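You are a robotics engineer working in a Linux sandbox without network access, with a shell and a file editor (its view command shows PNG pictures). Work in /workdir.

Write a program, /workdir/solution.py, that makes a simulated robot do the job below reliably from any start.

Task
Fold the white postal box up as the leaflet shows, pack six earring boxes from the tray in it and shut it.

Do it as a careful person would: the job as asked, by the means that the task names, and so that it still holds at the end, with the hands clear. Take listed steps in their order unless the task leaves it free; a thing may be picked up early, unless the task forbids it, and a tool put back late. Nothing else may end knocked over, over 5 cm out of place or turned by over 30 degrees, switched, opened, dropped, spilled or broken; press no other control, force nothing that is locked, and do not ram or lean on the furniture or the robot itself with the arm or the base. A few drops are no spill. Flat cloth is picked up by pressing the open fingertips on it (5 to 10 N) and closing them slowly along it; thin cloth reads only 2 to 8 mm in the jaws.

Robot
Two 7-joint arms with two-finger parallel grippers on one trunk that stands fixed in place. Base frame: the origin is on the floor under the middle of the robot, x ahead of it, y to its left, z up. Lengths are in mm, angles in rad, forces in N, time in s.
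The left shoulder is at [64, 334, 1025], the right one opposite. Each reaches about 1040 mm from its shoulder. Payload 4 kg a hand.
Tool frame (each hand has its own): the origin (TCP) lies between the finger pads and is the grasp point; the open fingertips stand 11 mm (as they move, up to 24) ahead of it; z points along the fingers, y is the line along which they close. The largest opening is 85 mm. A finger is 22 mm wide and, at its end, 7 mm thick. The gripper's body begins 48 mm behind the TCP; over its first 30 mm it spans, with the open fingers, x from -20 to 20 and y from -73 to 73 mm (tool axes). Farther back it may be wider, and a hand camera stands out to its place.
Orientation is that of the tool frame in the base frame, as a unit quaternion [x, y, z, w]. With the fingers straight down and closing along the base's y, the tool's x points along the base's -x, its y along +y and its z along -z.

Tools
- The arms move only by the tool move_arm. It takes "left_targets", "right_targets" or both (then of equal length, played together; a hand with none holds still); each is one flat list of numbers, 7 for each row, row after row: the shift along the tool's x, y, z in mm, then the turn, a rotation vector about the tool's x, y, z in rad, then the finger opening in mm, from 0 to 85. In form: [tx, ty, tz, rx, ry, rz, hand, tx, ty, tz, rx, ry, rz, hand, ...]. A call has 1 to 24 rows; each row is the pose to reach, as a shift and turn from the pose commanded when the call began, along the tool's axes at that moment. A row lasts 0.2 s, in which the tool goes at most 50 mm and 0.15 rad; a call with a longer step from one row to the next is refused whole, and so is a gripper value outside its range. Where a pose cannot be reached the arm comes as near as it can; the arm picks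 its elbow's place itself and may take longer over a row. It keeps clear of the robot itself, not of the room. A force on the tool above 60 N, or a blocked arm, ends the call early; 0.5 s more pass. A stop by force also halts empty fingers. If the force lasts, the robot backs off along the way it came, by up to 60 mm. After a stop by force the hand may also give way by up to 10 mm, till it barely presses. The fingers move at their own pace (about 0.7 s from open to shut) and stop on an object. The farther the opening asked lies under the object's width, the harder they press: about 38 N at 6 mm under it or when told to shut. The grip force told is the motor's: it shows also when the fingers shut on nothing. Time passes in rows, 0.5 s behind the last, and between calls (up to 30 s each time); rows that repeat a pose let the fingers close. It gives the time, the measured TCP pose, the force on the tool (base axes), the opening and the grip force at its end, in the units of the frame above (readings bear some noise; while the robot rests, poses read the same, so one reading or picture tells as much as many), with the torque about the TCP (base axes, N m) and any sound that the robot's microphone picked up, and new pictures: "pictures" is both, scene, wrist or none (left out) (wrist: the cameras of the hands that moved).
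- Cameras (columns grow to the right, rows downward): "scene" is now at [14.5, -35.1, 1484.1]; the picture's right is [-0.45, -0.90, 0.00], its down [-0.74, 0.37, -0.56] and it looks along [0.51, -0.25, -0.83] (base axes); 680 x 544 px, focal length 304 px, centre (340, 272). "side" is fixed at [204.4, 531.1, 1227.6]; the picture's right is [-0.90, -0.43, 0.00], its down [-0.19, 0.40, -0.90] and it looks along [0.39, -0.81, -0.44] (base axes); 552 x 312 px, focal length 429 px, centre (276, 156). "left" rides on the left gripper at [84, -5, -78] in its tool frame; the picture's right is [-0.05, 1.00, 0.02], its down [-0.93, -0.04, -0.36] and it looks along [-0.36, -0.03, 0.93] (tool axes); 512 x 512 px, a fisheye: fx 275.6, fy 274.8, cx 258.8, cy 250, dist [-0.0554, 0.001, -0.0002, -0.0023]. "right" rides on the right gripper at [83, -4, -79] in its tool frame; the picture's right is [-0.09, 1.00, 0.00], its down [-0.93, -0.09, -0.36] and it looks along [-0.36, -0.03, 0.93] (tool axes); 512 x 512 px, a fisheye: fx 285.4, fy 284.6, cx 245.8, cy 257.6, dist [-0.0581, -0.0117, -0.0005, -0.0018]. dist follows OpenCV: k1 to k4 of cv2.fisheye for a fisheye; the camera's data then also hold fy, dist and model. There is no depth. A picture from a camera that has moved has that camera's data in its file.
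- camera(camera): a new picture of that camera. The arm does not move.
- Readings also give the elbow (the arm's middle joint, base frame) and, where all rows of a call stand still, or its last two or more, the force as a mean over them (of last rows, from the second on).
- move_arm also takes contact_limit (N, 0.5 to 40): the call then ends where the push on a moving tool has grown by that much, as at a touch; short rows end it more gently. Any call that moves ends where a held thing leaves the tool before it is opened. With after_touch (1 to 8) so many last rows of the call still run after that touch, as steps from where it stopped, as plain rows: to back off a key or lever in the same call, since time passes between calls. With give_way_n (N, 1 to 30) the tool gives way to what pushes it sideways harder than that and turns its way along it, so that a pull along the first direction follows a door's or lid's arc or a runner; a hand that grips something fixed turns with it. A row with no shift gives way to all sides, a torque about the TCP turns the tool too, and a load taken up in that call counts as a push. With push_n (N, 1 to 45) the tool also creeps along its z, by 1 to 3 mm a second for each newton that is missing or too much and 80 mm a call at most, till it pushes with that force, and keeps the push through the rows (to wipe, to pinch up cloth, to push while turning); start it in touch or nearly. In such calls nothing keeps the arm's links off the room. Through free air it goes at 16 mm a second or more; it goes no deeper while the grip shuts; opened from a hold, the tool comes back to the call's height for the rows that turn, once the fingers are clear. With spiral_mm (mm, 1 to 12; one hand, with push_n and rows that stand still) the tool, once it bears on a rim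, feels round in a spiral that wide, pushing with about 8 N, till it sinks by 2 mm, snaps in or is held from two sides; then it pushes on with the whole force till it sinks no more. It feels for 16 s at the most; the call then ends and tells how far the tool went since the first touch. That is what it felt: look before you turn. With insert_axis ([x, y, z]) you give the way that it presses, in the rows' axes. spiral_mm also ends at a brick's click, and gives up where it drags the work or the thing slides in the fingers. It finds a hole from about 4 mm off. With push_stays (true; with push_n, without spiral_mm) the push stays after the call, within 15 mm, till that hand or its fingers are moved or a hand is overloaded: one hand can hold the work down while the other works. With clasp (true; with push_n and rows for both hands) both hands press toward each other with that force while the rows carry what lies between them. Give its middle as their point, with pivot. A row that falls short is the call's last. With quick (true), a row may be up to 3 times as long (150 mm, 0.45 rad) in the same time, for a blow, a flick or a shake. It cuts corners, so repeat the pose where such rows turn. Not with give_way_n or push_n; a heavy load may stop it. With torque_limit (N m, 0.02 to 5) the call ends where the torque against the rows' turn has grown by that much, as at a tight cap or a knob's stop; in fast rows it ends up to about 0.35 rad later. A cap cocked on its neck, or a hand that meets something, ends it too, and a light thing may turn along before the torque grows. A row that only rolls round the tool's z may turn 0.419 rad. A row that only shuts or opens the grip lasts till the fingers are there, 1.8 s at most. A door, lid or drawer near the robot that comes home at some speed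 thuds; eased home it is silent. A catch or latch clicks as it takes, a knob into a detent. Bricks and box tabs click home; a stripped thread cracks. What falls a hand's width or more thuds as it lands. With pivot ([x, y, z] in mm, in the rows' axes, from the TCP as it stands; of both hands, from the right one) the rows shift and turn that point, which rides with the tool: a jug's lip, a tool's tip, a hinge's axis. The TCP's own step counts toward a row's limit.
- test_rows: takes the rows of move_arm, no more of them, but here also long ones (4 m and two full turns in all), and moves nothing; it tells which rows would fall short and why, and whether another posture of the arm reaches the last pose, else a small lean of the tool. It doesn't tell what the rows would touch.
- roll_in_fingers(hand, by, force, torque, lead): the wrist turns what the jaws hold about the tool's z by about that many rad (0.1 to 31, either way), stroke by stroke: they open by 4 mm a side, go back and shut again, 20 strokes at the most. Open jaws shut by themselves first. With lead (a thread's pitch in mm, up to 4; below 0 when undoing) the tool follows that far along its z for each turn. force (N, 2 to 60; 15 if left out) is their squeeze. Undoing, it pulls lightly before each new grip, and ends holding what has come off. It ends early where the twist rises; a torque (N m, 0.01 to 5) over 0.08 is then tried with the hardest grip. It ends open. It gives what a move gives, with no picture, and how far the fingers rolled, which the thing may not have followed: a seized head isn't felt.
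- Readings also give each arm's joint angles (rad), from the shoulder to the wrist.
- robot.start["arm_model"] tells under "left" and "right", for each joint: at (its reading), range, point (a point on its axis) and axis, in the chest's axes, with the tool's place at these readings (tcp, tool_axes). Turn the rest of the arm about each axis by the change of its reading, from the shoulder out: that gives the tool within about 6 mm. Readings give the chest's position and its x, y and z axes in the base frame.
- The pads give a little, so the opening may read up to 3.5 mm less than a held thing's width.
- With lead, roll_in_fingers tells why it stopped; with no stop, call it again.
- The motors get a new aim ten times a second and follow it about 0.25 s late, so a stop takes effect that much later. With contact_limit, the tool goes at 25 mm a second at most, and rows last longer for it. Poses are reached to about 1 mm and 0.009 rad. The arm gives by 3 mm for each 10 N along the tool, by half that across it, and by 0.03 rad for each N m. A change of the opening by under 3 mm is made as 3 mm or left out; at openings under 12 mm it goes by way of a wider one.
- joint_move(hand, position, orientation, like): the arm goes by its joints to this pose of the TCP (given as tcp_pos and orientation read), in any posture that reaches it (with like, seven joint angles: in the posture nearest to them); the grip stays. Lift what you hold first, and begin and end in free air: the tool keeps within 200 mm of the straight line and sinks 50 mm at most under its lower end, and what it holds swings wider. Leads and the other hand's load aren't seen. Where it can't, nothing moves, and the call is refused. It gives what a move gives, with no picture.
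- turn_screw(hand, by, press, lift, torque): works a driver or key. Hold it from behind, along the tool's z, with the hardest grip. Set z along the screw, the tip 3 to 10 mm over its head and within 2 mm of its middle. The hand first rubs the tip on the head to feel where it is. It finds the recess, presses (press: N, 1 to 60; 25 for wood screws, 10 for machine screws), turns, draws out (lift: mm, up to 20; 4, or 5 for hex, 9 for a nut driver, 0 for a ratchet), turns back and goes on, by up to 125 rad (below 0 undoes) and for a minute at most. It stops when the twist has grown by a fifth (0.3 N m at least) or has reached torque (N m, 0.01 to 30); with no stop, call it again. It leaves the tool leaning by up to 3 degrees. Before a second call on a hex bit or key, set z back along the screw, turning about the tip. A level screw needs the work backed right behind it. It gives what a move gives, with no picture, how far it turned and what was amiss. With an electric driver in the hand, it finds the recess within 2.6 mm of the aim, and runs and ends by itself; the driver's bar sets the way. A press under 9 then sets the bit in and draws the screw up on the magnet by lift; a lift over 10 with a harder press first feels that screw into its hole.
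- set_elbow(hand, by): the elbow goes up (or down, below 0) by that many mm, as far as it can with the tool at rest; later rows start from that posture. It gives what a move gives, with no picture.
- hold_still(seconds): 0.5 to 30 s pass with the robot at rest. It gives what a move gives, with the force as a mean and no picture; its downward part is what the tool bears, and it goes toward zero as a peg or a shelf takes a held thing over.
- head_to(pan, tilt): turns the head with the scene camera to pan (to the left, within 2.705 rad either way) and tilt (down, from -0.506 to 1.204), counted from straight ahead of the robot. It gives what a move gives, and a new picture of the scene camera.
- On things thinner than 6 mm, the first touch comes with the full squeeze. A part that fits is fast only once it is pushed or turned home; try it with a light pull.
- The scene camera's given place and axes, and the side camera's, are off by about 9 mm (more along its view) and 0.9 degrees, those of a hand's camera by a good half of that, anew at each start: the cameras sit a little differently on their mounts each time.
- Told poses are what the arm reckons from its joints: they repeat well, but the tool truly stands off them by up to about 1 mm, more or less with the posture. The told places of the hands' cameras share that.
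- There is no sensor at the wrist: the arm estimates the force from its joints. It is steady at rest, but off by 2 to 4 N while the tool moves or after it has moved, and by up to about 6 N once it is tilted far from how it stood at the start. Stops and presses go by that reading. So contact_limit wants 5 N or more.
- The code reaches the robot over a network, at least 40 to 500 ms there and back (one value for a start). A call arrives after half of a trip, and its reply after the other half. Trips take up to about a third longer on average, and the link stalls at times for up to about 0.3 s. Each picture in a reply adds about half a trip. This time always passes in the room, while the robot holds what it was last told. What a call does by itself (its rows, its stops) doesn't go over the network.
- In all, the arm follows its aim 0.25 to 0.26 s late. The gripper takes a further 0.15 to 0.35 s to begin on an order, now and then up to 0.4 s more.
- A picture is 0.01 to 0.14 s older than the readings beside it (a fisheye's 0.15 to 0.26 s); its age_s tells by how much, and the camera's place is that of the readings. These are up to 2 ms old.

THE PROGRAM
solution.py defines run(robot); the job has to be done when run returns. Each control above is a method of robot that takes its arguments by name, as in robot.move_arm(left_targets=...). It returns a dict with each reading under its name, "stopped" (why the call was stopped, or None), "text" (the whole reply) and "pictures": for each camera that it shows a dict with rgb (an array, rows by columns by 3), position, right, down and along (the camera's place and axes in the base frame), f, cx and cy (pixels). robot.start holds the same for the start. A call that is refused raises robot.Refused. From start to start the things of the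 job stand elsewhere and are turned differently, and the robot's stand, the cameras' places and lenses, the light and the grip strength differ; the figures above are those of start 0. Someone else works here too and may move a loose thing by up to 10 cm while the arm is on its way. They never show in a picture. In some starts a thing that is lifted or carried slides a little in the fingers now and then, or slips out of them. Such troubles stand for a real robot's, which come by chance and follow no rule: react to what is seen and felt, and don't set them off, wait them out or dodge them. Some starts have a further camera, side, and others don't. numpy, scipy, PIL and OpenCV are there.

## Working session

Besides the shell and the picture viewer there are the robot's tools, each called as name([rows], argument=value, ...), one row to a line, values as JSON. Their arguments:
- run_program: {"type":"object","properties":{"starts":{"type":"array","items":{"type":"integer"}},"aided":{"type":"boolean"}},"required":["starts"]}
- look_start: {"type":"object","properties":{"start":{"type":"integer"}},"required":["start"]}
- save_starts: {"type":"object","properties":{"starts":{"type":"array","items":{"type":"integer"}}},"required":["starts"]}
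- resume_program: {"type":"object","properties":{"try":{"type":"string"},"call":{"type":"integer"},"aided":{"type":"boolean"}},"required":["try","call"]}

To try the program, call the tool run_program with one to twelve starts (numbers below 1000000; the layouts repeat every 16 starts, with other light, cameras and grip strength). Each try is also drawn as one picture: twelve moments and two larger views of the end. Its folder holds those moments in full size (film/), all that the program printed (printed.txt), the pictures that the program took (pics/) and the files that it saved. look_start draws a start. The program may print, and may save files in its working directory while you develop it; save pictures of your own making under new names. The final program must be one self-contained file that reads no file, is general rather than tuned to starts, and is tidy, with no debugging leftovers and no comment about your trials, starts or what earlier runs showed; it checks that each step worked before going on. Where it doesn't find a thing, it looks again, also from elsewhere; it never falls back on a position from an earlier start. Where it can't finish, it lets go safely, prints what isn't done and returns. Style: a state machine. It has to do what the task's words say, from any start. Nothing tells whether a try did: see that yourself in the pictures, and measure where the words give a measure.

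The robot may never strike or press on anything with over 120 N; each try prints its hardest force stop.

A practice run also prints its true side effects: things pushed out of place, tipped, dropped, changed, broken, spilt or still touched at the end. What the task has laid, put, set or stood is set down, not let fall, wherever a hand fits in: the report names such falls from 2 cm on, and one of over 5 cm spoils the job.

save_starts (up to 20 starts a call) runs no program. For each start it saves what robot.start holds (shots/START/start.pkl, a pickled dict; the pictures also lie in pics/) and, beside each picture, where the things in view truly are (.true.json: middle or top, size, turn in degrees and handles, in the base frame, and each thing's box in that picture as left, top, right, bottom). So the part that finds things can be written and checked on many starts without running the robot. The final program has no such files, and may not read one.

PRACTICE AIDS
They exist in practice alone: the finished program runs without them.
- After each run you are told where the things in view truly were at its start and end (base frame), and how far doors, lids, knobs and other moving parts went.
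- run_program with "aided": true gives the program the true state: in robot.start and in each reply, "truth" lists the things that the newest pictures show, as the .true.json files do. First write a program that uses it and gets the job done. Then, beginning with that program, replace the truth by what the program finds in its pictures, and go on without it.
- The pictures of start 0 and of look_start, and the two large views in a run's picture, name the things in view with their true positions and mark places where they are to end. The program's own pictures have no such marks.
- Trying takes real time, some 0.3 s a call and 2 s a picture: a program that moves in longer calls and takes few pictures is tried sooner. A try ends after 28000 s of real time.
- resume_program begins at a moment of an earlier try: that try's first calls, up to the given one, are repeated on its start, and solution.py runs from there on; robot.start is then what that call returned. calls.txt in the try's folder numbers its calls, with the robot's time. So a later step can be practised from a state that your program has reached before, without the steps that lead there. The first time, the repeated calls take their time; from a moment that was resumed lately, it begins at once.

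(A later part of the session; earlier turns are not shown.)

```bash
cd /workdir/dev && sed -n 1,420p p5_job.py
```

```text
# ---------------------------------------------------------------- the job

PLACE = {'x': 20, 'y': 20, 'yaw': 5}
END = {'front': -1, 'back': 1}
MIDDLE = 57.  # u of the blank's middle
TRAVEL = 160.  # height at which the hands pass over the things on the table
BERTHS = [(29, 50, 180), (29, -50, 180), (-16, 50, 180), (-16, -50, 180), (-23, 0, -90), (32, 0, -90)]  # u, v, azimuth
CARRY = 45.  # height at which a case passes over the front wall
HEAD_VIEWS = (0, 0.98), (-0.5, 0.9), (0.5, 0.9)
STEPS = ['find_blank', 'calibrate', 'fold_first_side', 'fold_second_side', 'fold_front_ears', 'raise_front', 'roll_front',
         'lock_front', 'fold_back_ears', 'raise_back', 'fold_far_wing', 'fold_near_wing', 'fold_tuck', 'pick_case',
         'place_case', 'shut_lid', 'check_lid']
SHUT = {'back': 87, 'lid': 93, 'tuck': 87, 'left wing': 95, 'right wing': 95, 'left back ear': 92, 'right back ear': 92}
SPRUNG = [{'back': back, 'lid': lid, 'tuck': 55} for back, lid in ((40, 5), (50, 25), (52, 45))]
TRIES = 5


@dataclasses.dataclass
class Flap:
    """A part of the blank that one hand folds up from the table."""
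    name: str
    crease: tuple  # the point of its crease at which the hand works
    out: float  # the way in which it lies from there
    length: float
    gap: float  # the opening of the hand
    bite: float  # how far the hand is aimed into its cut edge

    def spots(self):
        """Where the fingers and the hand's camera need room."""
        return [(*(self.crease + (self.length + d) * toward(self.out) + k * toward(self.out + 90)), 20, edge)
                for d, width, edge in ((6, 30, 10), (28, 30, OVERHANG), (70, 45, OVERHANG), (125, 45, OVERHANG))
                for k in (-width, 0, width)]

    def behind(self, angle, r, press=0., up=0.):
        """The point of its outer face at r from the crease, as (outward, up)."""
        return r * cos(angle) + CARD / 2 * sin(angle) - press, CARD / 2 * (1 - cos(angle)) + r * sin(angle) + up


SIDES = {side: Flap(side + ' side', (0, 91.5 * s), 90 * s, 37, 50, 10) for side, s in SIGN.items()}
WINGS = {side: Flap(side + ' wing', (180, 88 * s), 90 * s, 26.5, 40, 11) for side, s in SIGN.items()}
FRONT = Flap('front', (-69, 0), 180, 79.2, 40, 6.5)
LID_SPOTS = (WINGS['left'].spots() + WINGS['right'].spots()
             + [(u, s * v, room, OVERHANG) for s in (1, -1)
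                for u, v, room in ((-95, 15, 20), (256, 135, 35), (264, 70, 18), (300, 25, 25))])


def front_chain(front, top, inner, r, off):
    """The point of the inner wall at r from its crease and off its middle plane, as (outward, up)."""
    point, angle = np.array([0, CARD / 2]), 0
    for length, fold in ((37, front), (6, top), (r, inner)):
        angle += fold
        point = point + length * toward(angle)
    return point + off * toward(angle - 90)


def both(part, value):
    return {f'{side} {part}': value for side in HANDS}


class Job:
    def __init__(self, robot):
        self.robot, self.arms = robot, Arms(robot)
        self.box, self.table, self.mounts, self.sights = None, None, {}, {}
        self.whites, self.first, self.source, self.berth, self.taken = {}, None, None, None, None
        self.packed, self.state, self.failed, self.failures = 0, STEPS[0], None, collections.Counter()

    # ---- looking

    def view(self, camera):
        arms = self.arms
        arms.wait(0.5)
        arms.take(self.robot.camera(camera=camera))
        solids = [solid for hand in HANDS for solid in
                  hand_solids(*arms.tool(hand), arms.gap(hand), None if hand == camera else arms.reply[hand + '_elbow'])]
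        view = View(arms.reply['pictures'][camera], camera, self.mounts.get(camera), solids)
        if camera in HANDS:
            tcp, R = arms.tool(camera)
            self.sights[camera] = (view.eye - tcp) @ R, view.R @ [0, -sin(22), cos(22)] @ R
        return view

    def find_box(self, guesses, yaws, free, enough):
        """Look round with the head till enough of the box's outline is seen."""
        for pan, tilt in HEAD_VIEWS:
            self.robot.head_to(pan=pan, tilt=tilt)
            view = self.view('scene')
            box, score = max((search_box(guess, view, yaws) for guess in guesses), key=lambda found: found[1])
            box, share = fit_box(box, [view], free, spans=(5, 3, 2.5))
            self.note('found', score=score, share=share)
            if share > enough:
                self.box = box
                return
        raise Trouble('the box is not in sight')

    def expect(self, changes):
        self.box = self.box.changed(changes)

    def enough(self):
        """The share of the outline that a hand's camera has to find; less once the head has looked too."""
        return 0.2 if self.failures[self.state] else 0.32

    def confirm(self, hand):
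        """A last look from where the hand is, before it touches the box."""
        box, share = fit_box(self.box, [self.view(hand)], {'x': 3, 'y': 3, 'yaw': 1, **self.box.walls(3)}, spans=(12, 6, 4))
        moved = np.linalg.norm(box.at(0, 0) - self.box.at(0, 0))
        self.note('confirm', share=share, moved=moved)
        if share < self.enough() or moved > 8:
            raise Trouble('the box has moved')
        self.expect({name: box[name] for name in PLACE})

    def look_down(self, hand, point, distance, azimuth=0):
        """A picture with the point in the middle of the part that the fingers leave free."""
        arms, (eye, sight) = self.arms, self.sights[hand]
        R = attitude(azimuth, 0, 0)
        tips = point + R @ (finger_reach(85) * Z - eye - distance * sight)
        arms.over(hand, np.r_[tips, azimuth, 0, 0, 85], self.clear())
        return self.view(hand)

    def inspect(self, hand, creases, point=(0, 0), distance=290):
        """Look down on the box: where it is, and how far these creases (name: least and most angle) are folded."""
        self.rise(hand)
        self.aside(OTHER[hand])
        failures = self.failures[self.state]
        view = self.look_down(hand, self.box.at(*(point + 35 * bool(failures) * toward(110 * failures))), distance)
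        fits = []
        for box in self.box.stances():
            box, _ = fit_box(box, [view], {**PLACE, **box.walls(1.5), **dict.fromkeys(creases, 3)}, spans=(16, 8, 4))
            if creases:
                box = read_creases(box, view, self.table, creases)
            fits.append(fit_box(box, [view], {**PLACE, **dict.fromkeys(creases, 0.5)}, spans=(8, 4, 2.5)))
        box, share = max(fits, key=lambda fit: fit[1])
        self.note('inspect', shares=[round(fit[1], 2) for fit in fits], angles={name: box[name] for name in creases})
        if share < self.enough():
            raise Trouble('the box is not as expected')
        self.box = box
        return view

    def require(self, name, least, most):
        if not least <= self.box[name] <= most:
            raise Trouble(f'the {name} stands at {self.box[name]:.0f} degrees')

    def map_table(self):
        self.aside(*HANDS)
        self.robot.head_to(pan=HEAD_VIEWS[0][0], tilt=HEAD_VIEWS[0][1])
        self.table = Table(self.view('scene'), self.box)

    # ---- moving about the box

    def pose(self, hand, point, azimuth, lean=(0, 0), gap=0., box=None):
        """A hand's pose from its values in the box's axes."""
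        box = box or self.box
        at = box.at(*point)
        return np.r_[at, self.arms.azimuth(hand, at, azimuth + box['yaw']), turn(Z, box['yaw'])[:2, :2] @ lean, gap]

    def clear(self):
        return self.box['z'] + max(TRAVEL, self.box.height() + 30)

    def aside(self, *hands):
        self.arms.aside(*hands, z=self.clear())

    def rise(self, hand):
        self.arms.rise(hand, self.clear())

    def reach(self, hand, pose, height=None, look=False):
        """Go to the pose from above."""
        self.arms.over(hand, pose, self.box['z'] + height if height else self.clear())
        if look:
            point = self.box.local(pose[:3])
            self.arms.glide({hand: changed(pose, z=max(pose[2], self.box['z'] + 90))})
            self.confirm(hand)
            pose = np.r_[self.box.at(*point), pose[3:]]
        self.arms.settle(hand, pose)

    def hold(self, hand, point, away):
        """Hold the card down at this point, with the hand leaning away from the work and toward its own side."""
        own = 90 * SIGN[hand] - self.box['yaw']
        self.reach(hand, self.pose(hand, (*point, 13), own, 20 * unit(0.4 * toward(away) + toward(own))), look=True)
        self.arms.press(hand)
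        self.note('hold', hand)

    def pinch(self, hand, point, azimuth, thickness):
        """Take a wall between the fingers."""
        self.reach(hand, self.pose(hand, point, azimuth, gap=34), look=True)
        self.arms.grip(hand, 0)
        self.note('pinch', hand)
        if abs(self.arms.gap(hand) - thickness) > 0.7 * thickness:
            raise Trouble('the wall is not between the fingers')

    def make_room(self, spots):
        """Slide the box by a standing wall to where it lies handy and these spots round it have room."""
        self.map_table()
        outline = [(u, v, 18, OVERHANG) for u, v in self.box.footprint()] + [(0, 0, 0, 100)]
        start = self.box['x'], self.box['y'], 90 + wrap(self.box['yaw'] - 90)
        goal = self.table.best_place(outline + spots)
        self.note('room', now=self.table.cost(start, outline + spots), best=self.table.cost(goal, outline + spots), goal=goal)
        if self.table.cost(start, outline + spots) < self.table.cost(goal, outline + spots) + 60:
            return
        self.set_upright()
        boxes = [self.box.changed(dict(zip(PLACE, place))) for place in self.table.way(start, goal, outline)]

        def way(hand, point, azimuth, _):
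            return [self.pose(hand, point + Z / 2, azimuth, box=box) for box in boxes]

        grips = [(hand, (*SIDES[self.first].crease, 12), azimuth, CARD) for hand in HANDS for azimuth in (0, 180)]
        grip = min(grips, key=lambda grip: sum(self.arms.strain(grip[0], pose) + abs(pose[3]) / 100 for pose in way(*grip)))
        if self.box['front'] > 80:
            grip = 'right', (-66, 0, 24 if self.berth else 12), -90, 3 * CARD
        self.pinch(*grip)
        self.arms.move(grip[0], way(*grip), step=16, swing=5)
        self.box = boxes[-1]
        self.note('slid', grip[0])
        self.arms.grip(grip[0], 34)
        self.inspect(grip[0], {}, (40, 0))
        if np.linalg.norm(self.box.at(0, 0)[:2] - goal[:2]) > 10 or abs(self.box['yaw'] - goal[2]) > 6:
            raise Trouble('the box has not come along')

    # ---- folding

    def against(self, hand, flap, points):
        """Poses with the flanks of both fingers at these points (outward, up) from the flap's crease."""
        return [self.pose(hand, (*(flap.crease + (d + 11) * toward(flap.out)), w), flap.out, gap=flap.gap) for d, w in points]

    def lift(self, hand, flap):
        """Press against the flap's cut edge and take it up by friction to 60 degrees."""
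        arms, length, bite = self.arms, flap.length, flap.bite
        if self.box[flap.name] > 25:
            self.reach(hand, self.against(hand, flap, [flap.behind(self.box[flap.name], length, -10, -10)])[0])
            return
        self.reach(hand, self.against(hand, flap, [(length + 6, 7)])[0])
        arms.move(hand, self.against(hand, flap, [(length + 5, -2), (length - 5, -2)]), step=4)
        outward = toward(flap.out + self.box['yaw'])
        off = np.clip(arms.give(hand)[:2] @ outward - 5, -4, 4)
        self.note('edge', hand, off=off)
        self.expect({'x': self.box['x'] + off * outward[0], 'y': self.box['y'] + off * outward[1]})
        first = math.degrees(12 / length)
        loosen = [flap.behind(a, length, bite * cos(a), -0.6 * bite * sin(a)) for a in (first / 2, first, first, first / 2)]
        arms.move(hand, self.against(hand, flap, [(length - bite, -2)] * 2 + loosen + [(length + 4, 5)]), step=4)
        self.note('first', hand)
        arc = [flap.behind(a, length, np.interp(a, (10, 25), (bite, 0.7 * bite)) * cos(a), -4 * sin(a))
               for a in (10, 20, 30, 45, 60)]
        arms.move(hand, self.against(hand, flap, [(length + 4, -1)] + [(length - bite, -1)] * 2 + arc), step=4 + length / 30)
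        self.note('lift', hand)
        if arms.give(hand)[2] > 6:
            raise Trouble(f'the {flap.name} is jammed')

    def overfold(self, hand, flap, top):
        """Fold the lifted flap far over and keep it there, so that it springs back to upright."""
        r = 0.76 * flap.length
        way = [flap.behind(75, flap.length, 2, -7), flap.behind(90, r, 2)]
        way += [flap.behind(a, r - 5 * cos(a), 2 * sin(a), 1.5 * cos(a)) for a in np.linspace(105, top, 6)]
        self.arms.move(hand, self.against(hand, flap, way), step=5)
        self.note('top', hand)
        self.arms.wait(10)
        way = [flap.behind(a, r) for a in (140, 120, 100)] + [flap.behind(90, r, -22)]
        self.arms.move(hand, self.against(hand, flap, way), step=10)
        self.expect({flap.name: 0.58 * top})
        self.note('rest', hand)

    def side_strain(self, side, hand):
        flap = SIDES[side]
        pose = self.against(hand, flap, [(flap.length, 0)])[0]
        across = max(0, -SIGN[hand] * sin(pose[3]) - 0.2)
        return self.arms.strain(hand, pose) + 100 * across + abs(pose[3] - self.arms.outward(hand, pose)) / 100

    def fold_side(self, side):
        flap = SIDES[side]
        hand = min(HANDS, key=lambda hand: self.side_strain(side, hand))
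        self.note('side', side=side, hand=hand)
        self.aside(hand)
        apart = SIGN[hand] * sin(self.box['yaw'])
        flap = dataclasses.replace(flap, crease=(20 * apart, flap.crease[1]))
        self.hold(OTHER[hand], (-40 * apart, -40 * SIGN[side]), -flap.out)
        self.lift(hand, flap)
        self.overfold(hand, flap, 161 + 2 * self.failures[self.state])
        ears = [side + ' front ear', side + ' back ear']
        self.expect(dict.fromkeys(ears, -30))
        self.inspect(hand, {flap.name: (0, 115), **dict.fromkeys(ears, (-50, 15))}, (0, 40 * SIGN[side]))
        self.require(flap.name, 82, 112)

    def fold_ear(self, hand, side, end):
        """Swing an ear far in with the shut fingers."""
        su, sv = END[end], SIGN[side]

        def behind(angle, r, clear=0.):
            normal = toward(90 - angle)
            u, v = (66, 91.5) + r * toward(-angle) + (CARD / 2 + clear) * normal + (11, 7) * np.tanh(4 * normal)
            return self.pose(hand, (su * u, sv * v, 14), 90 - 90 * su)

        name = f'{side} {end} ear'
        if self.box[name] >= 80:
            return
        self.reach(hand, behind(-55, 36, 8), height=70)
        self.arms.move(hand, [behind(a, np.interp(a, (60, 110), (38, 26))) for a in np.linspace(-55, 157, 20)], step=10)
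        self.note('ear top', hand)
        self.arms.wait(10)
        self.arms.move(hand, [behind(a, 30, 3) for a in range(140, 50, -20)], step=20)
        self.expect({name: 94})
        self.note('ear rest', hand)

    def right_side(self, hand, side):
        """Set a side that has been drawn aside upright again, by a pinch."""
        self.reach(hand, self.pose(hand, (-38, SIDES[side].crease[1], 14), 180, gap=34), height=70)
        self.arms.grip(hand, 0)
        self.note('nudge', hand)
        self.arms.grip(hand, 20)
        self.note('nudged', hand)

    def check_ears(self, hand, end):
        self.inspect(hand, {**both('side', (60, 105)), **both(end + ' ear', (-45, 115))}, (30 * END[end], 0))
        for side in HANDS:
            self.require(side + ' side', 82, 112)
            self.require(f'{side} {end} ear', 80, 120)

    def corner(self, hand, point, lean, gap):
        """The pose with the fingers' corners that face the box's middle at this point (u, w)."""
        u, w = point + 11 * SIGN[hand] * toward(-lean)
        return self.pose(hand, (u, 0, w), 90 - 90 * SIGN[hand], (lean, 0), gap)

    def on_lid(self, back, rise, r=95, lean=35, off=0):
        """The left hand's pose on the lid's outer face, at r from its crease."""
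        off += CARD / 2 + max(0, 22 * sin(lean - rise))
        point = (69, CARD / 2) + 37 * toward(back) + r * toward(180 - rise) + off * toward(90 - rise)
        return self.corner('left', point, lean, 50)

    def tuck_in(self, first):
        """With the left hand on the lid at this rise, the right guides the flap in; then the left presses the lid home."""
        arms = self.arms

        def at_tuck(*points):
            return [self.corner('right', np.array(point), -3, 50) for point in points]

        arms.move('right', at_tuck((-130, 90), (-100, 56)), step=20)
        for rise, u in ((first, -55.5), (9, -52), (9, -49), (9, -46)):
            arms.move('left', self.on_lid(90, rise), step=5)
            self.note('low', 'left', 'right')
            arms.move('right', at_tuck((-80, 56), (-72, 52), (-65, 47), (u, 43.5)), step=4)
            self.note('pushed', 'left', 'right')
            arms.move('left', [self.on_lid(90, angle) for angle in np.linspace(rise, 5, 4)], step=3)
            self.note('in', 'left', 'right')
            arms.move('right', at_tuck((-85, 50)), step=5)
            self.note('freed', 'left', 'right')
            if arms.give('left')[2] < 7.5:
                arms.move('left', [self.on_lid(90, 0), self.on_lid(90, 0, off=-1)], step=3)
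                self.note('shut', 'left', 'right')
                return
        raise Trouble('the flap does not go in')

    def set_upright(self):
        """Press the floor back down if the box rests on its open lid."""
        if self.box['on lid']:
            angles = np.linspace(self.box['back'] + 20, -4, 8)
            way = [self.pose('right', (69 - 60 * cos(a) + 8 * sin(a), 0, 6 + 60 * sin(a)), -90, (0.2 * a, 0)) for a in angles]
            self.aside('left')
            self.reach('right', way[0], look=True)
            self.arms.move('right', way, step=6)
            self.note('untipped', 'right')
            self.expect({'on lid': 0})
            self.inspect_lid('right')
            if self.box['on lid']:
                raise Trouble('the box does not stay upright')

    def inspect_lid(self, hand, creases=()):
        return self.inspect(hand, {'back': (0, 70), **dict(creases)}, (130, 0), 330)

    def fold_wing(self, side):
        """The right hand presses the open lid to the table, which tips the box up, and the left folds the wing."""
        flap, s, arms = WINGS[side], SIGN[side], self.arms
        self.make_room(LID_SPOTS)
        way = [self.pose('right', (69 + 85 * cos(a) - 8 * sin(a), -35 * s, 12 + 85 * sin(a)), 0, (-28, 0))
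               for a in np.linspace(10 if self.box['on lid'] else self.box['back'] + 20, 2, 8)]
        self.reach('right', way[0], look=True)
        arms.move('right', way, step=10)
        arms.press('right')
        self.note('tipped', 'right')
        self.expect({'on lid': 1})
        self.lift('left', flap)
        self.overfold('left', flap, 163 + 3 * self.failures[self.state])
        self.inspect_lid('left', {flap.name: (0, 120)})
        self.require(flap.name, 90, 125)

    def set_down(self, pose):
        """Lower the held case at this pose till it stands, and let go."""
        arms = self.arms
        arms.over('right', pose, self.box['z'] + CARRY + self.taken[1])
        height = arms.touch_down('right', self.box['z'] - 5)
        self.note('down', 'right')
        if height > self.box['z'] + TRAY_FLOOR + self.taken[1] + 11 and pose is not self.taken[0]:
            raise Trouble('something lies where the earring box should go')
        arms.move('right', changed(arms.aim['right'], z=height + 0.3))
        arms.grip('right', CASE_SIDE + 6)
        self.taken = None
        arms.move('right', changed(arms.aim['right'], z=self.box['z'] + 50), step=15)

    def holds_case(self):
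        return abs(self.arms.gap('right') - CASE_SIDE) < 1.3 and self.arms.reply['right_grip_force'] > 5

    def cases_in(self, view, point, reach):
        return find_cases(view, self.whites[view.name], self.box['z'] + TRAY_FLOOR + CASE_HEIGHT, square(point, reach))

    def cases_show(self):
        return bool(self.cases_in(self.view('scene'), self.box.at(0, 0), 130))

    def in_box(self, case):
        return (np.abs(self.box.local([*case[:2], 0])[:2]) < (62, 88)).all()

    def easiest(self, view, wanted, cases):
        """The wanted case with most room for the fingers and a free way, with the hand's azimuth in place of its yaw."""
        def bother(grip):
            others = [case for case in cases if np.linalg.norm(case[:2] - grip[:2]) > 1]
            prints, beyond = finger_prints(grip, grip[2] + 90), finger_prints(grip, grip[2] + 90, (36, 41))
            rim = np.maximum(0, (tint(view.from_above(self.box['z'] + TRAY_RIM, beyond[None])[0]) - self.whites['right'])[..., 0])
            walls = min(abs(max(np.abs(self.box.local([*point, 0])[:2]) - (66, 91.5))) for point in prints)
            way = np.linspace(grip[:2], self.box.at(0, 0)[:2], 30)
            return (max(0, 4 - clearance(prints, others)) + max(0, 10 - walls) + 10 * rim.mean()
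                    + max(0, 1 - clearance(way, others) / 20) + abs(grip[2] - self.box['yaw'] + 150) / 200)

        return min((np.r_[case[:2], wrap(case[2], 45) + quarter] for case in wanted for quarter in (-90, 0)), key=bother)

    # ---- the states; each gives the name of the next

    def find_blank(self):
```

```bash
cd /workdir/dev && sed -n 420,820p p5_job.py
```

```text
    def find_blank(self):
        self.let_go()
        guesses = [Box(x=500, z=self.arms.shoulder['left'][2] - drop) for drop in (240, 280, 320)]
        self.find_box(guesses, range(0, 360, 4), {**PLACE, 'z': 30}, 0.5)
        return 'calibrate'

    def calibrate(self):
        arms, views = self.arms, []
        middle = self.box.at(MIDDLE, 0)
        for hand in HANDS:
            for azimuth, height in ((-150, 150), (-40, 210), (70, 150)):
                azimuth = arms.azimuth(hand, middle, SIGN[hand] * azimuth)
                arms.glide({hand: [np.r_[middle[:2] - 40 * toward(azimuth), middle[2] + height, azimuth, 0, 0, 85]] * 2})
                views.append(self.view(hand))
            arms.glide({hand: np.r_[middle + 50 * Z, azimuth, 0, 0, 0]})
            z = arms.touch_down(hand, middle[2] - 50) - CARD
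            self.aside(hand)
        yaws = self.box['yaw'] + np.arange(-4, 5, 2)
        box, _ = max((search_box(self.box.changed({'z': z}), view, yaws) for view in views[1::3]), key=lambda found: found[1])
        self.box, share = fit_box(box, views, PLACE, spans=(24, 12, 6, 3, 2.5), remount=True)
        if share < 0.55:
            raise Trouble('the cameras do not agree on where the blank lies')
        scene = self.view('scene')
        fit_box(self.box, [scene], {}, spans=(10, 5, 2.5), remount=True)
        self.mounts = {view.name: view.mount for view in views + [scene]}
        for view in views + [scene]:
            rgb, seen = view.from_above(z, square(self.box.at(MIDDLE, 0), 60, 2))
            self.whites[view.name] = np.median(tint(rgb)[seen], 0)
        self.note('calibrated', share=share)
        return 'fold_first_side'

    def fold_first_side(self):
        self.map_table()
        place = [self.box[name] for name in PLACE]
        self.first = min(HANDS, key=lambda side: self.table.crowding(place, SIDES[side].spots()).max()
                         + min(self.side_strain(side, hand) for hand in HANDS) - self.box[side + ' side'])
        self.fold_side(self.first)
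        return 'fold_second_side'

    def fold_second_side(self):
        self.make_room(FRONT.spots()[:6] + SIDES[OTHER[self.first]].spots())
        self.fold_side(OTHER[self.first])
        return 'fold_front_ears'

    def fold_front_ears(self):
        self.make_room(FRONT.spots()[:6])
        self.aside('right')
        self.hold('left', (50, 0), 0)
        for side in HANDS:
            self.fold_ear('right', side, 'front')
            self.right_side('right', side)
        self.check_ears('right', 'front')
        return 'raise_front'

    def raise_front(self):
        self.make_room(FRONT.spots()[:6])
        self.aside('right')
        self.hold('left', (50, 0), 0)
        self.lift('right', FRONT)
        way = [(75, 78.5, 2, -10), (88, 62, 2), (88, 62, 2), (70, 78.5, 0, -20), (45, 78.5, -15, -10)]
        self.arms.move('right', self.against('right', FRONT, [FRONT.behind(*point) for point in way]), step=7)
        self.note('front', 'right')
        self.expect({'front': 42})
        self.inspect('right', {'front': (0, 70), 'inner': (0, 60), **both('side', (70, 105))}, (-70, 0))
        self.require('front', 28, 100)
        return 'roll_front'

    def roll_front(self):
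        """One finger backs the front wall while the other draws the inner wall over the ears and down."""
        arms, hand = self.arms, 'right'

        def between(outer, inner):
            (d, w), span = np.mean([outer, inner], 0), np.subtract(outer, inner)
            return self.pose(hand, (-69 - d, 0, w), -90, (bearing(span), 0), np.linalg.norm(span))

        def rolled(front, top, inner, tilt, r, press, gap=None):
            if self.box['top'] > top:  # already creased
                top, tilt, r = self.box['top'], 30, 26
            inner = max(inner, self.box['inner'])
            point = front_chain(front, top, inner, r, CARD / 2 - press)
            if 180 - front - top - inner > tilt:
                point = point + 7 * toward(-tilt)
            return between(point + (gap or (2.5 - point[0]) / cos(tilt)) * toward(-tilt), point)

        def follow(*way):
            for pose in way:
                arms.move(hand, [pose] * 4, step=5)
                self.note('rolling', hand, gap=pose[6])

        self.aside(hand)
        self.hold('left', (50, 0), 0)
        if self.failures[self.state]:
            for side in HANDS:
                self.right_side(hand, side)
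        self.reach(hand, rolled(self.box['front'], 0, 0, 30, 36, -14, 38))
        follow(rolled(60, 6, 4, 36, 31, 0, 38), rolled(78, 10, 6, 44, 30, 0, 38), rolled(91, 14, 8, 50, 30, 0, 38),
               rolled(90, 40, 10, 38, 30, 2, 38), rolled(83, 72, 10, 28, 23, 2, 38), rolled(85, 95, 12, 20, 23, 2))
        self.note('half rolled', hand)
        if arms.gap(hand) > 40:
            raise Trouble('the finger has slid off the inner wall')
        self.expect({'top': 50})
        if arms.give(hand)[2] > 9:
            raise Trouble('the inner wall is caught')
        follow(rolled(88, 94, 35, 15, 24, 2), between((2.5, 11), (-23, 14.5)), between((2.5, -2), (-23, -2)))
        self.expect({'inner': 35})
        for pull in (0, 2, 4):
            follow(between((2, 2), (-17, 2)), between((3 + pull, 5), (pull - 11, 5)), between((4 + pull, 5), (pull - 5, 5)))
            arms.grip(hand, 0)
            self.note('rolled', hand, force=arms.reply['right_grip_force'])
            if arms.gap(hand) < 11.5:
                break
        if not 7 < arms.gap(hand) < 14:
            raise Trouble('the inner wall has not come over')
        arms.grip(hand, 30)
        self.expect({'front': 90, 'top': 90, 'inner': 90, 'left front ear': 90, 'right front ear': 90})
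        return 'lock_front'

    def lock_front(self):
        """Press the rolled wall down till both its tabs have clicked into the floor."""
        arms, hand = self.arms, 'right'
        self.rise('left')
        for v in (0, 50, -50):
            self.reach(hand, self.pose(hand, (-64, v, 50), -90), height=70)
            arms.move(hand, self.pose(hand, (-64, v, 29), -90), step=2)
            self.note('locked', hand, clicks=arms.clicks)
            if arms.clicks >= 2:
                break
        self.inspect(hand, {'front': (40, 100)}, (-30, 0))
        self.require('front', 78, 100)
        if arms.clicks < 2:
            raise Trouble('the tabs have not clicked home')
        self.expect({'front': 90})
        return 'fold_back_ears'

    def fold_back_ears(self):
        self.make_room(LID_SPOTS)
        self.aside('left')
        self.hold('right', (-25, 0), 180)
        for side in HANDS:
            self.fold_ear('left', side, 'back')
        self.check_ears('left', 'back')
        return 'raise_back'

    def raise_back(self):
        """The right hand tilts the box, so that the left gets under the lid's end and folds the back wall up by it."""
        arms, most = self.arms, 30

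        def tilted(point, tilt):
            return turn(Z, tilt)[:2, :2] @ np.add(point, (70.5, 0)) + (-70.5, tilt / 8)

        def holding(tilt):
            u, w = tilted((-66, 12), tilt)
            return self.pose('right', (u, 0, w), -90, (-tilt, 0))

        def under(tilt, back, lean, off=0):
            end = tilted(np.add((69, CARD / 2), 195 * toward(back) + CARD / 2 * toward(back - 90)), tilt)
            return self.corner('left', end - 16 * toward(90 - lean) + off * toward(-lean), lean, 40)

        self.make_room(LID_SPOTS)
        self.pinch('right', (-66, 0, 12), -90, 3 * CARD)
        back = max(0, self.box['back'])
        most = max(0, most - back)
        self.reach('left', under(most, back, 30, 30))
        arms.move('right', [holding(tilt) for tilt in np.linspace(0, most, 6)], swing=3)
        arms.move('left', under(most, back, 30, 4), step=10)
        self.note('tilted', 'right', 'left')
        shares = np.linspace(0.125, 1, 8)
        arms.together({'right': [holding(most * (1 - k)) for k in shares],
                       'left': [under(most * (1 - k), back + (46 - back) * k, 30 - 8 * k) for k in shares]}, swing=2.3)
        self.note('level', 'right', 'left')
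        arms.move('left', [under(0, angle, 20) for angle in (55, 65, 75, 85, 95, 103)], step=12)
        self.note('back top', 'right', 'left')
        arms.wait(2)
        arms.move('left', [under(0, angle, 20) for angle in (90, 75, 60, 45, 38)] + [under(0, 38, 20, 20)], step=20)
        arms.grip('right', 34)
        self.expect({'back': 42})
        self.inspect_lid('left', {'lid': (-5, 30)})
        self.require('back', 30, 70)
        return 'fold_far_wing'

    def fold_far_wing(self):
        self.fold_wing('right')
        return 'fold_near_wing'

    def fold_near_wing(self):
        self.fold_wing('left')
        return 'fold_tuck'

    def fold_tuck(self):
        """Bend the lid's flap square only, so that it keeps the spring that holds the lid shut."""
        def holding(lowered, tuck, gap=0, off=0):
            box = self.box.changed({'back': self.box['back'] - lowered, 'tuck': tuck})
            angle = box['back'] + box['lid'] + max(tuck, 15)
            return self.pose('left', box.local(box.point('tuck', 241 + off, 0)), -90, (90 - angle, 0), gap)

        self.set_upright()
        self.make_room(LID_SPOTS)
        self.aside('right')
        arms, tuck = self.arms, self.box['tuck']
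        self.reach('left', holding(0, tuck, 40, 45), look=True)
        arms.move('left', holding(0, tuck, 40), step=15)
        arms.grip('left', 0)
        self.note('tuck held', 'left')
        if arms.gap('left') < CARD / 3:
            raise Trouble('the flap is not between the fingers')
        arms.move('left', [holding(18 * k, tuck + (92 - tuck) * k) for k in np.linspace(0.1, 1, 10)], swing=4)
        self.note('tuck top', 'left')
        arms.wait(10)
        arms.move('left', [holding(18 * k, 55 + 37 * k) for k in (0.75, 0.5, 0.25, 0)], swing=4)
        arms.grip('left', 30)
        self.expect({'tuck': 55})
        self.inspect_lid('left', {'tuck': (0, 100)})
        self.require('tuck', 42, 90)
        return 'pick_case'

    def pick_case(self):
        """Count the packed cases; while some are missing, take up one that lies astray or one from the tray."""
        arms, hand = self.arms, 'right'
        self.set_upright()
        view = self.inspect(hand, {})
        cases = self.cases_in(view, self.box.at(0, 0), 130)
        inside = [case for case in cases if self.in_box(case)]
        berths = np.array([self.box.at(*berth[:2])[:2] for berth in BERTHS])
        wanted = [case for case in inside if np.linalg.norm(berths - case[:2], axis=1).min() > 8]
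        free = [berth for berth, at in zip(BERTHS, berths) if clearance(at[None], inside) > -10]
        self.note('count', inside=[np.r_[self.box.local([*c[:2], 0])[:2], wrap(c[2] - self.box['yaw'], 45)].round().tolist() for c in inside])
        if len(inside) > self.packed:
            self.packed = len(inside)
            self.failures.clear()
        if not free:
            return 'shut_lid'
        if not wanted:
            view, cases = self.find_source()
            wanted = cases
        grip = self.easiest(view, wanted, cases)
        others = [case for case in cases + inside if np.linalg.norm(case[:2] - grip[:2]) > 1]
        self.berth = max(free, key=lambda berth: min(21, clearance(self.box.at(*berth[:2])[None, :2], others)))
        top = self.box['z'] + TRAY_FLOOR + CASE_HEIGHT
        self.reach(hand, np.r_[grip[:2], top + 45, grip[2], 0, 0, CASE_SIDE + 11])
        case, misfit = fit_case(self.view(hand), self.whites[hand], top, grip, others)
        self.note('case', grip=grip, case=case, misfit=misfit)
        if misfit > 0.3 or np.linalg.norm(case[:2] - grip[:2]) > 8:
            raise Trouble('the earring box has moved')
        grip += np.r_[case[:2] - grip[:2], wrap(case[2] - grip[2], 45)] / 2
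        arms.settle(hand, np.r_[grip[:2], top + 6, grip[2], 0, 0, CASE_SIDE + 11])
        ground = arms.touch_down(hand, self.box['z'] - 5)
        self.note('ground', hand)
        if ground > top - 5:
            raise Trouble('the fingers do not get beside the earring box')
        for z in (ground + 1.5, self.box['z'] + TRAY_RIM + 1.5):  # the lower grip may take in the tray's rim
            arms.move(hand, changed(arms.aim[hand], z=z))
            arms.grip(hand, CASE_SIDE - 3.5)
            self.note('gripped', hand, force=arms.reply['right_grip_force'])
            if self.holds_case():
                self.taken = arms.aim[hand], max(1.5, z - self.box['z'] - TRAY_FLOOR)
                return 'place_case'
            arms.grip(hand, CASE_SIDE + 11)
        raise Trouble('the earring box is not between the fingers')

    def find_source(self):
        """A view of the cases that are still to be packed, and their places."""
        for pan, tilt in ((None, None), *HEAD_VIEWS):
            if pan is not None:
                self.aside(*HANDS)
                self.robot.head_to(pan=pan, tilt=tilt)
                cases = [case for case in self.cases_in(self.view('scene'), self.box.at(-150, 0), 400) if not self.in_box(case)]
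                self.source = min(cases, key=lambda case: np.abs(cases - case)[:, :2].sum(), default=None)
            if self.source is not None:
                view = self.look_down('right', np.r_[self.source[:2], self.box['z']], 290)
                cases = [case for case in self.cases_in(view, self.source, 170) if not self.in_box(case)]
                if cases:
                    self.source = np.mean(cases, 0)
                    return view, cases
        raise Trouble('no earring box is in sight')

    def place_case(self):
        arms, hand = self.arms, 'right'

        def above():
            return self.pose(hand, (*self.berth[:2], CARRY + self.taken[1]), self.berth[2], gap=arms.aim[hand][6])

        arms.move(hand, changed(arms.aim[hand], z=above()[2]), step=15)
        arms.move(hand, above(), step=30)
        self.note('carried', hand, force=arms.reply['right_grip_force'])
        if not self.holds_case():
            raise Trouble('the earring box has slipped out')
        self.confirm(hand)
        arms.settle(hand, above())
        self.set_down(above())
        return 'pick_case'

    def shut_lid(self):
        """The left hand swings the lid over while the right holds the box, then guides the flap in behind the front wall."""
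        arms, on_lid = self.arms, self.on_lid

        def holding(v, gap, off=0):
            return self.pose('right', (-22 - off * sin(45), v, 29 + off * cos(45)), 0, (-45, 0), gap)

        self.make_room(LID_SPOTS)
        self.inspect_lid('right', {'lid': (-5, 80)})
        v = min((91.5, -91.5), key=lambda v: arms.strain('right', holding(v, 0)))
        self.reach('right', holding(v, 25, 60), look=True)
        arms.move('right', holding(v, 25), step=15)
        arms.grip('right', 0)
        self.note('side held', 'right')
        if not 0.3 * CARD < arms.gap('right') < 2 * CARD:
            raise Trouble('the wall is not between the fingers')
        arms.shift('right', -3 * Z)
        back, rise = self.box['back'], self.box.lid_rise()
        behind = on_lid(back, rise, 122, 20, 20)
        self.reach('left', behind + np.r_[20 * toward(self.box['yaw']), np.zeros(5)])
        way = [(65, 110, 112, 25), (90, 80, 110), (90, 60, 100), (90, 42, 98)]
        arms.move('left', [behind] + [on_lid(*point) for point in way if point[1] < rise], step=8)
        self.note('half', 'left', 'right')
        arms.grip('right', 20)
        arms.glide({'right': holding(v, 20, 70)})
        self.tuck_in(19)
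        self.expect(SHUT)
        return 'check_lid'

    def check_lid(self):
        """See that the lid stays down with the hands clear; press it home once more if it is just ajar."""
        self.aside(*HANDS)
        self.arms.wait(10)
        if self.cases_show():
            raise Trouble('the lid has sprung open')
        self.inspect('right', {'lid': (30, 100)}, (0, -60))
        rise = self.box.lid_rise()
        if rise < 5:
            return 'done'
        if rise < 20:
            self.aside('right')
            self.reach('left', self.on_lid(90, 30), look=True)
            self.tuck_in(9)
        raise Trouble(f'the lid stands open by {rise:.0f} degrees')

    def let_go(self):
        """Put down what is held, and draw both hands back."""
        arms = self.arms
        if self.taken and self.holds_case():
            self.set_down(self.taken[0])
        self.taken = None
        for hand in sorted(HANDS, key=arms.gap, reverse=True):
            arms.aim[hand] = arms.measured(hand)
            if self.box and arms.aim[hand][2] < self.clear() - 5:
                if arms.reply[hand + '_grip_force'] > 5 and arms.gap(hand) > 1:
                    arms.grip(hand, min(85, arms.gap(hand) + 15))
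                arms.shift(hand, -50 * arms.tool(hand)[1][:, 2], step=10)
        arms.aside(*HANDS, z=self.clear() if self.box else 0)

    def recover(self):
        """Find the box anew, and go back to the step that failed."""
        self.let_go()
        shutting = self.failed in ('shut_lid', 'check_lid')
        shapes = self.box.stances()
        if shutting:
            shapes = [self.box.changed(shape) for shape in (SPRUNG if self.cases_show() else [SHUT])]
        free = {**PLACE, **{name: 4 for name in ('front', 'back', 'lid') if 0 < shapes[0][name] < 80}}
        self.find_box(shapes, self.box['yaw'] + np.arange(-48, 49, 4), free, 0.35)
        if shutting:
            return 'check_lid' if self.box.lid_rise() < 20 else 'shut_lid'
        if self.failed == 'lock_front' and self.box['front'] < 78:
            self.expect({'top': 50, 'inner': 45})
            return 'roll_front'
        if self.failed in ('pick_case', 'place_case'):
            self.make_room(LID_SPOTS)
            return 'pick_case'
        return self.failed

    def note(self, *a, **k):
        pass

    def run(self):
        while self.state != 'done':
            self.note('STATE', name=self.state)
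            try:
                self.state = getattr(self, self.state)()
            except (Trouble, self.robot.Refused) as trouble:
                print(f'{self.state}: {trouble}')
                self.note('TROUBLE', text=str(trouble))
                if self.state != 'recover':
                    self.failed = self.state
                self.failures[self.failed] += 1
                if self.failures[self.failed] == TRIES:
                    return self.give_up()
                self.state = 'recover' if self.table else 'find_blank'
        self.note('STATE', name=self.state)
        print('The box is folded, packed with six earring boxes and shut.')

    def give_up(self):
        try:
            self.let_go()
        except (Trouble, self.robot.Refused) as trouble:
            print(f'The hands may not be clear: {trouble}')
        left = STEPS[STEPS.index(self.failed):]
        print(f'Not done: {", ".join(left).replace("_", " ")}. {self.packed} of six earring boxes are packed.')


def run(robot):
    Job(robot).run()
```

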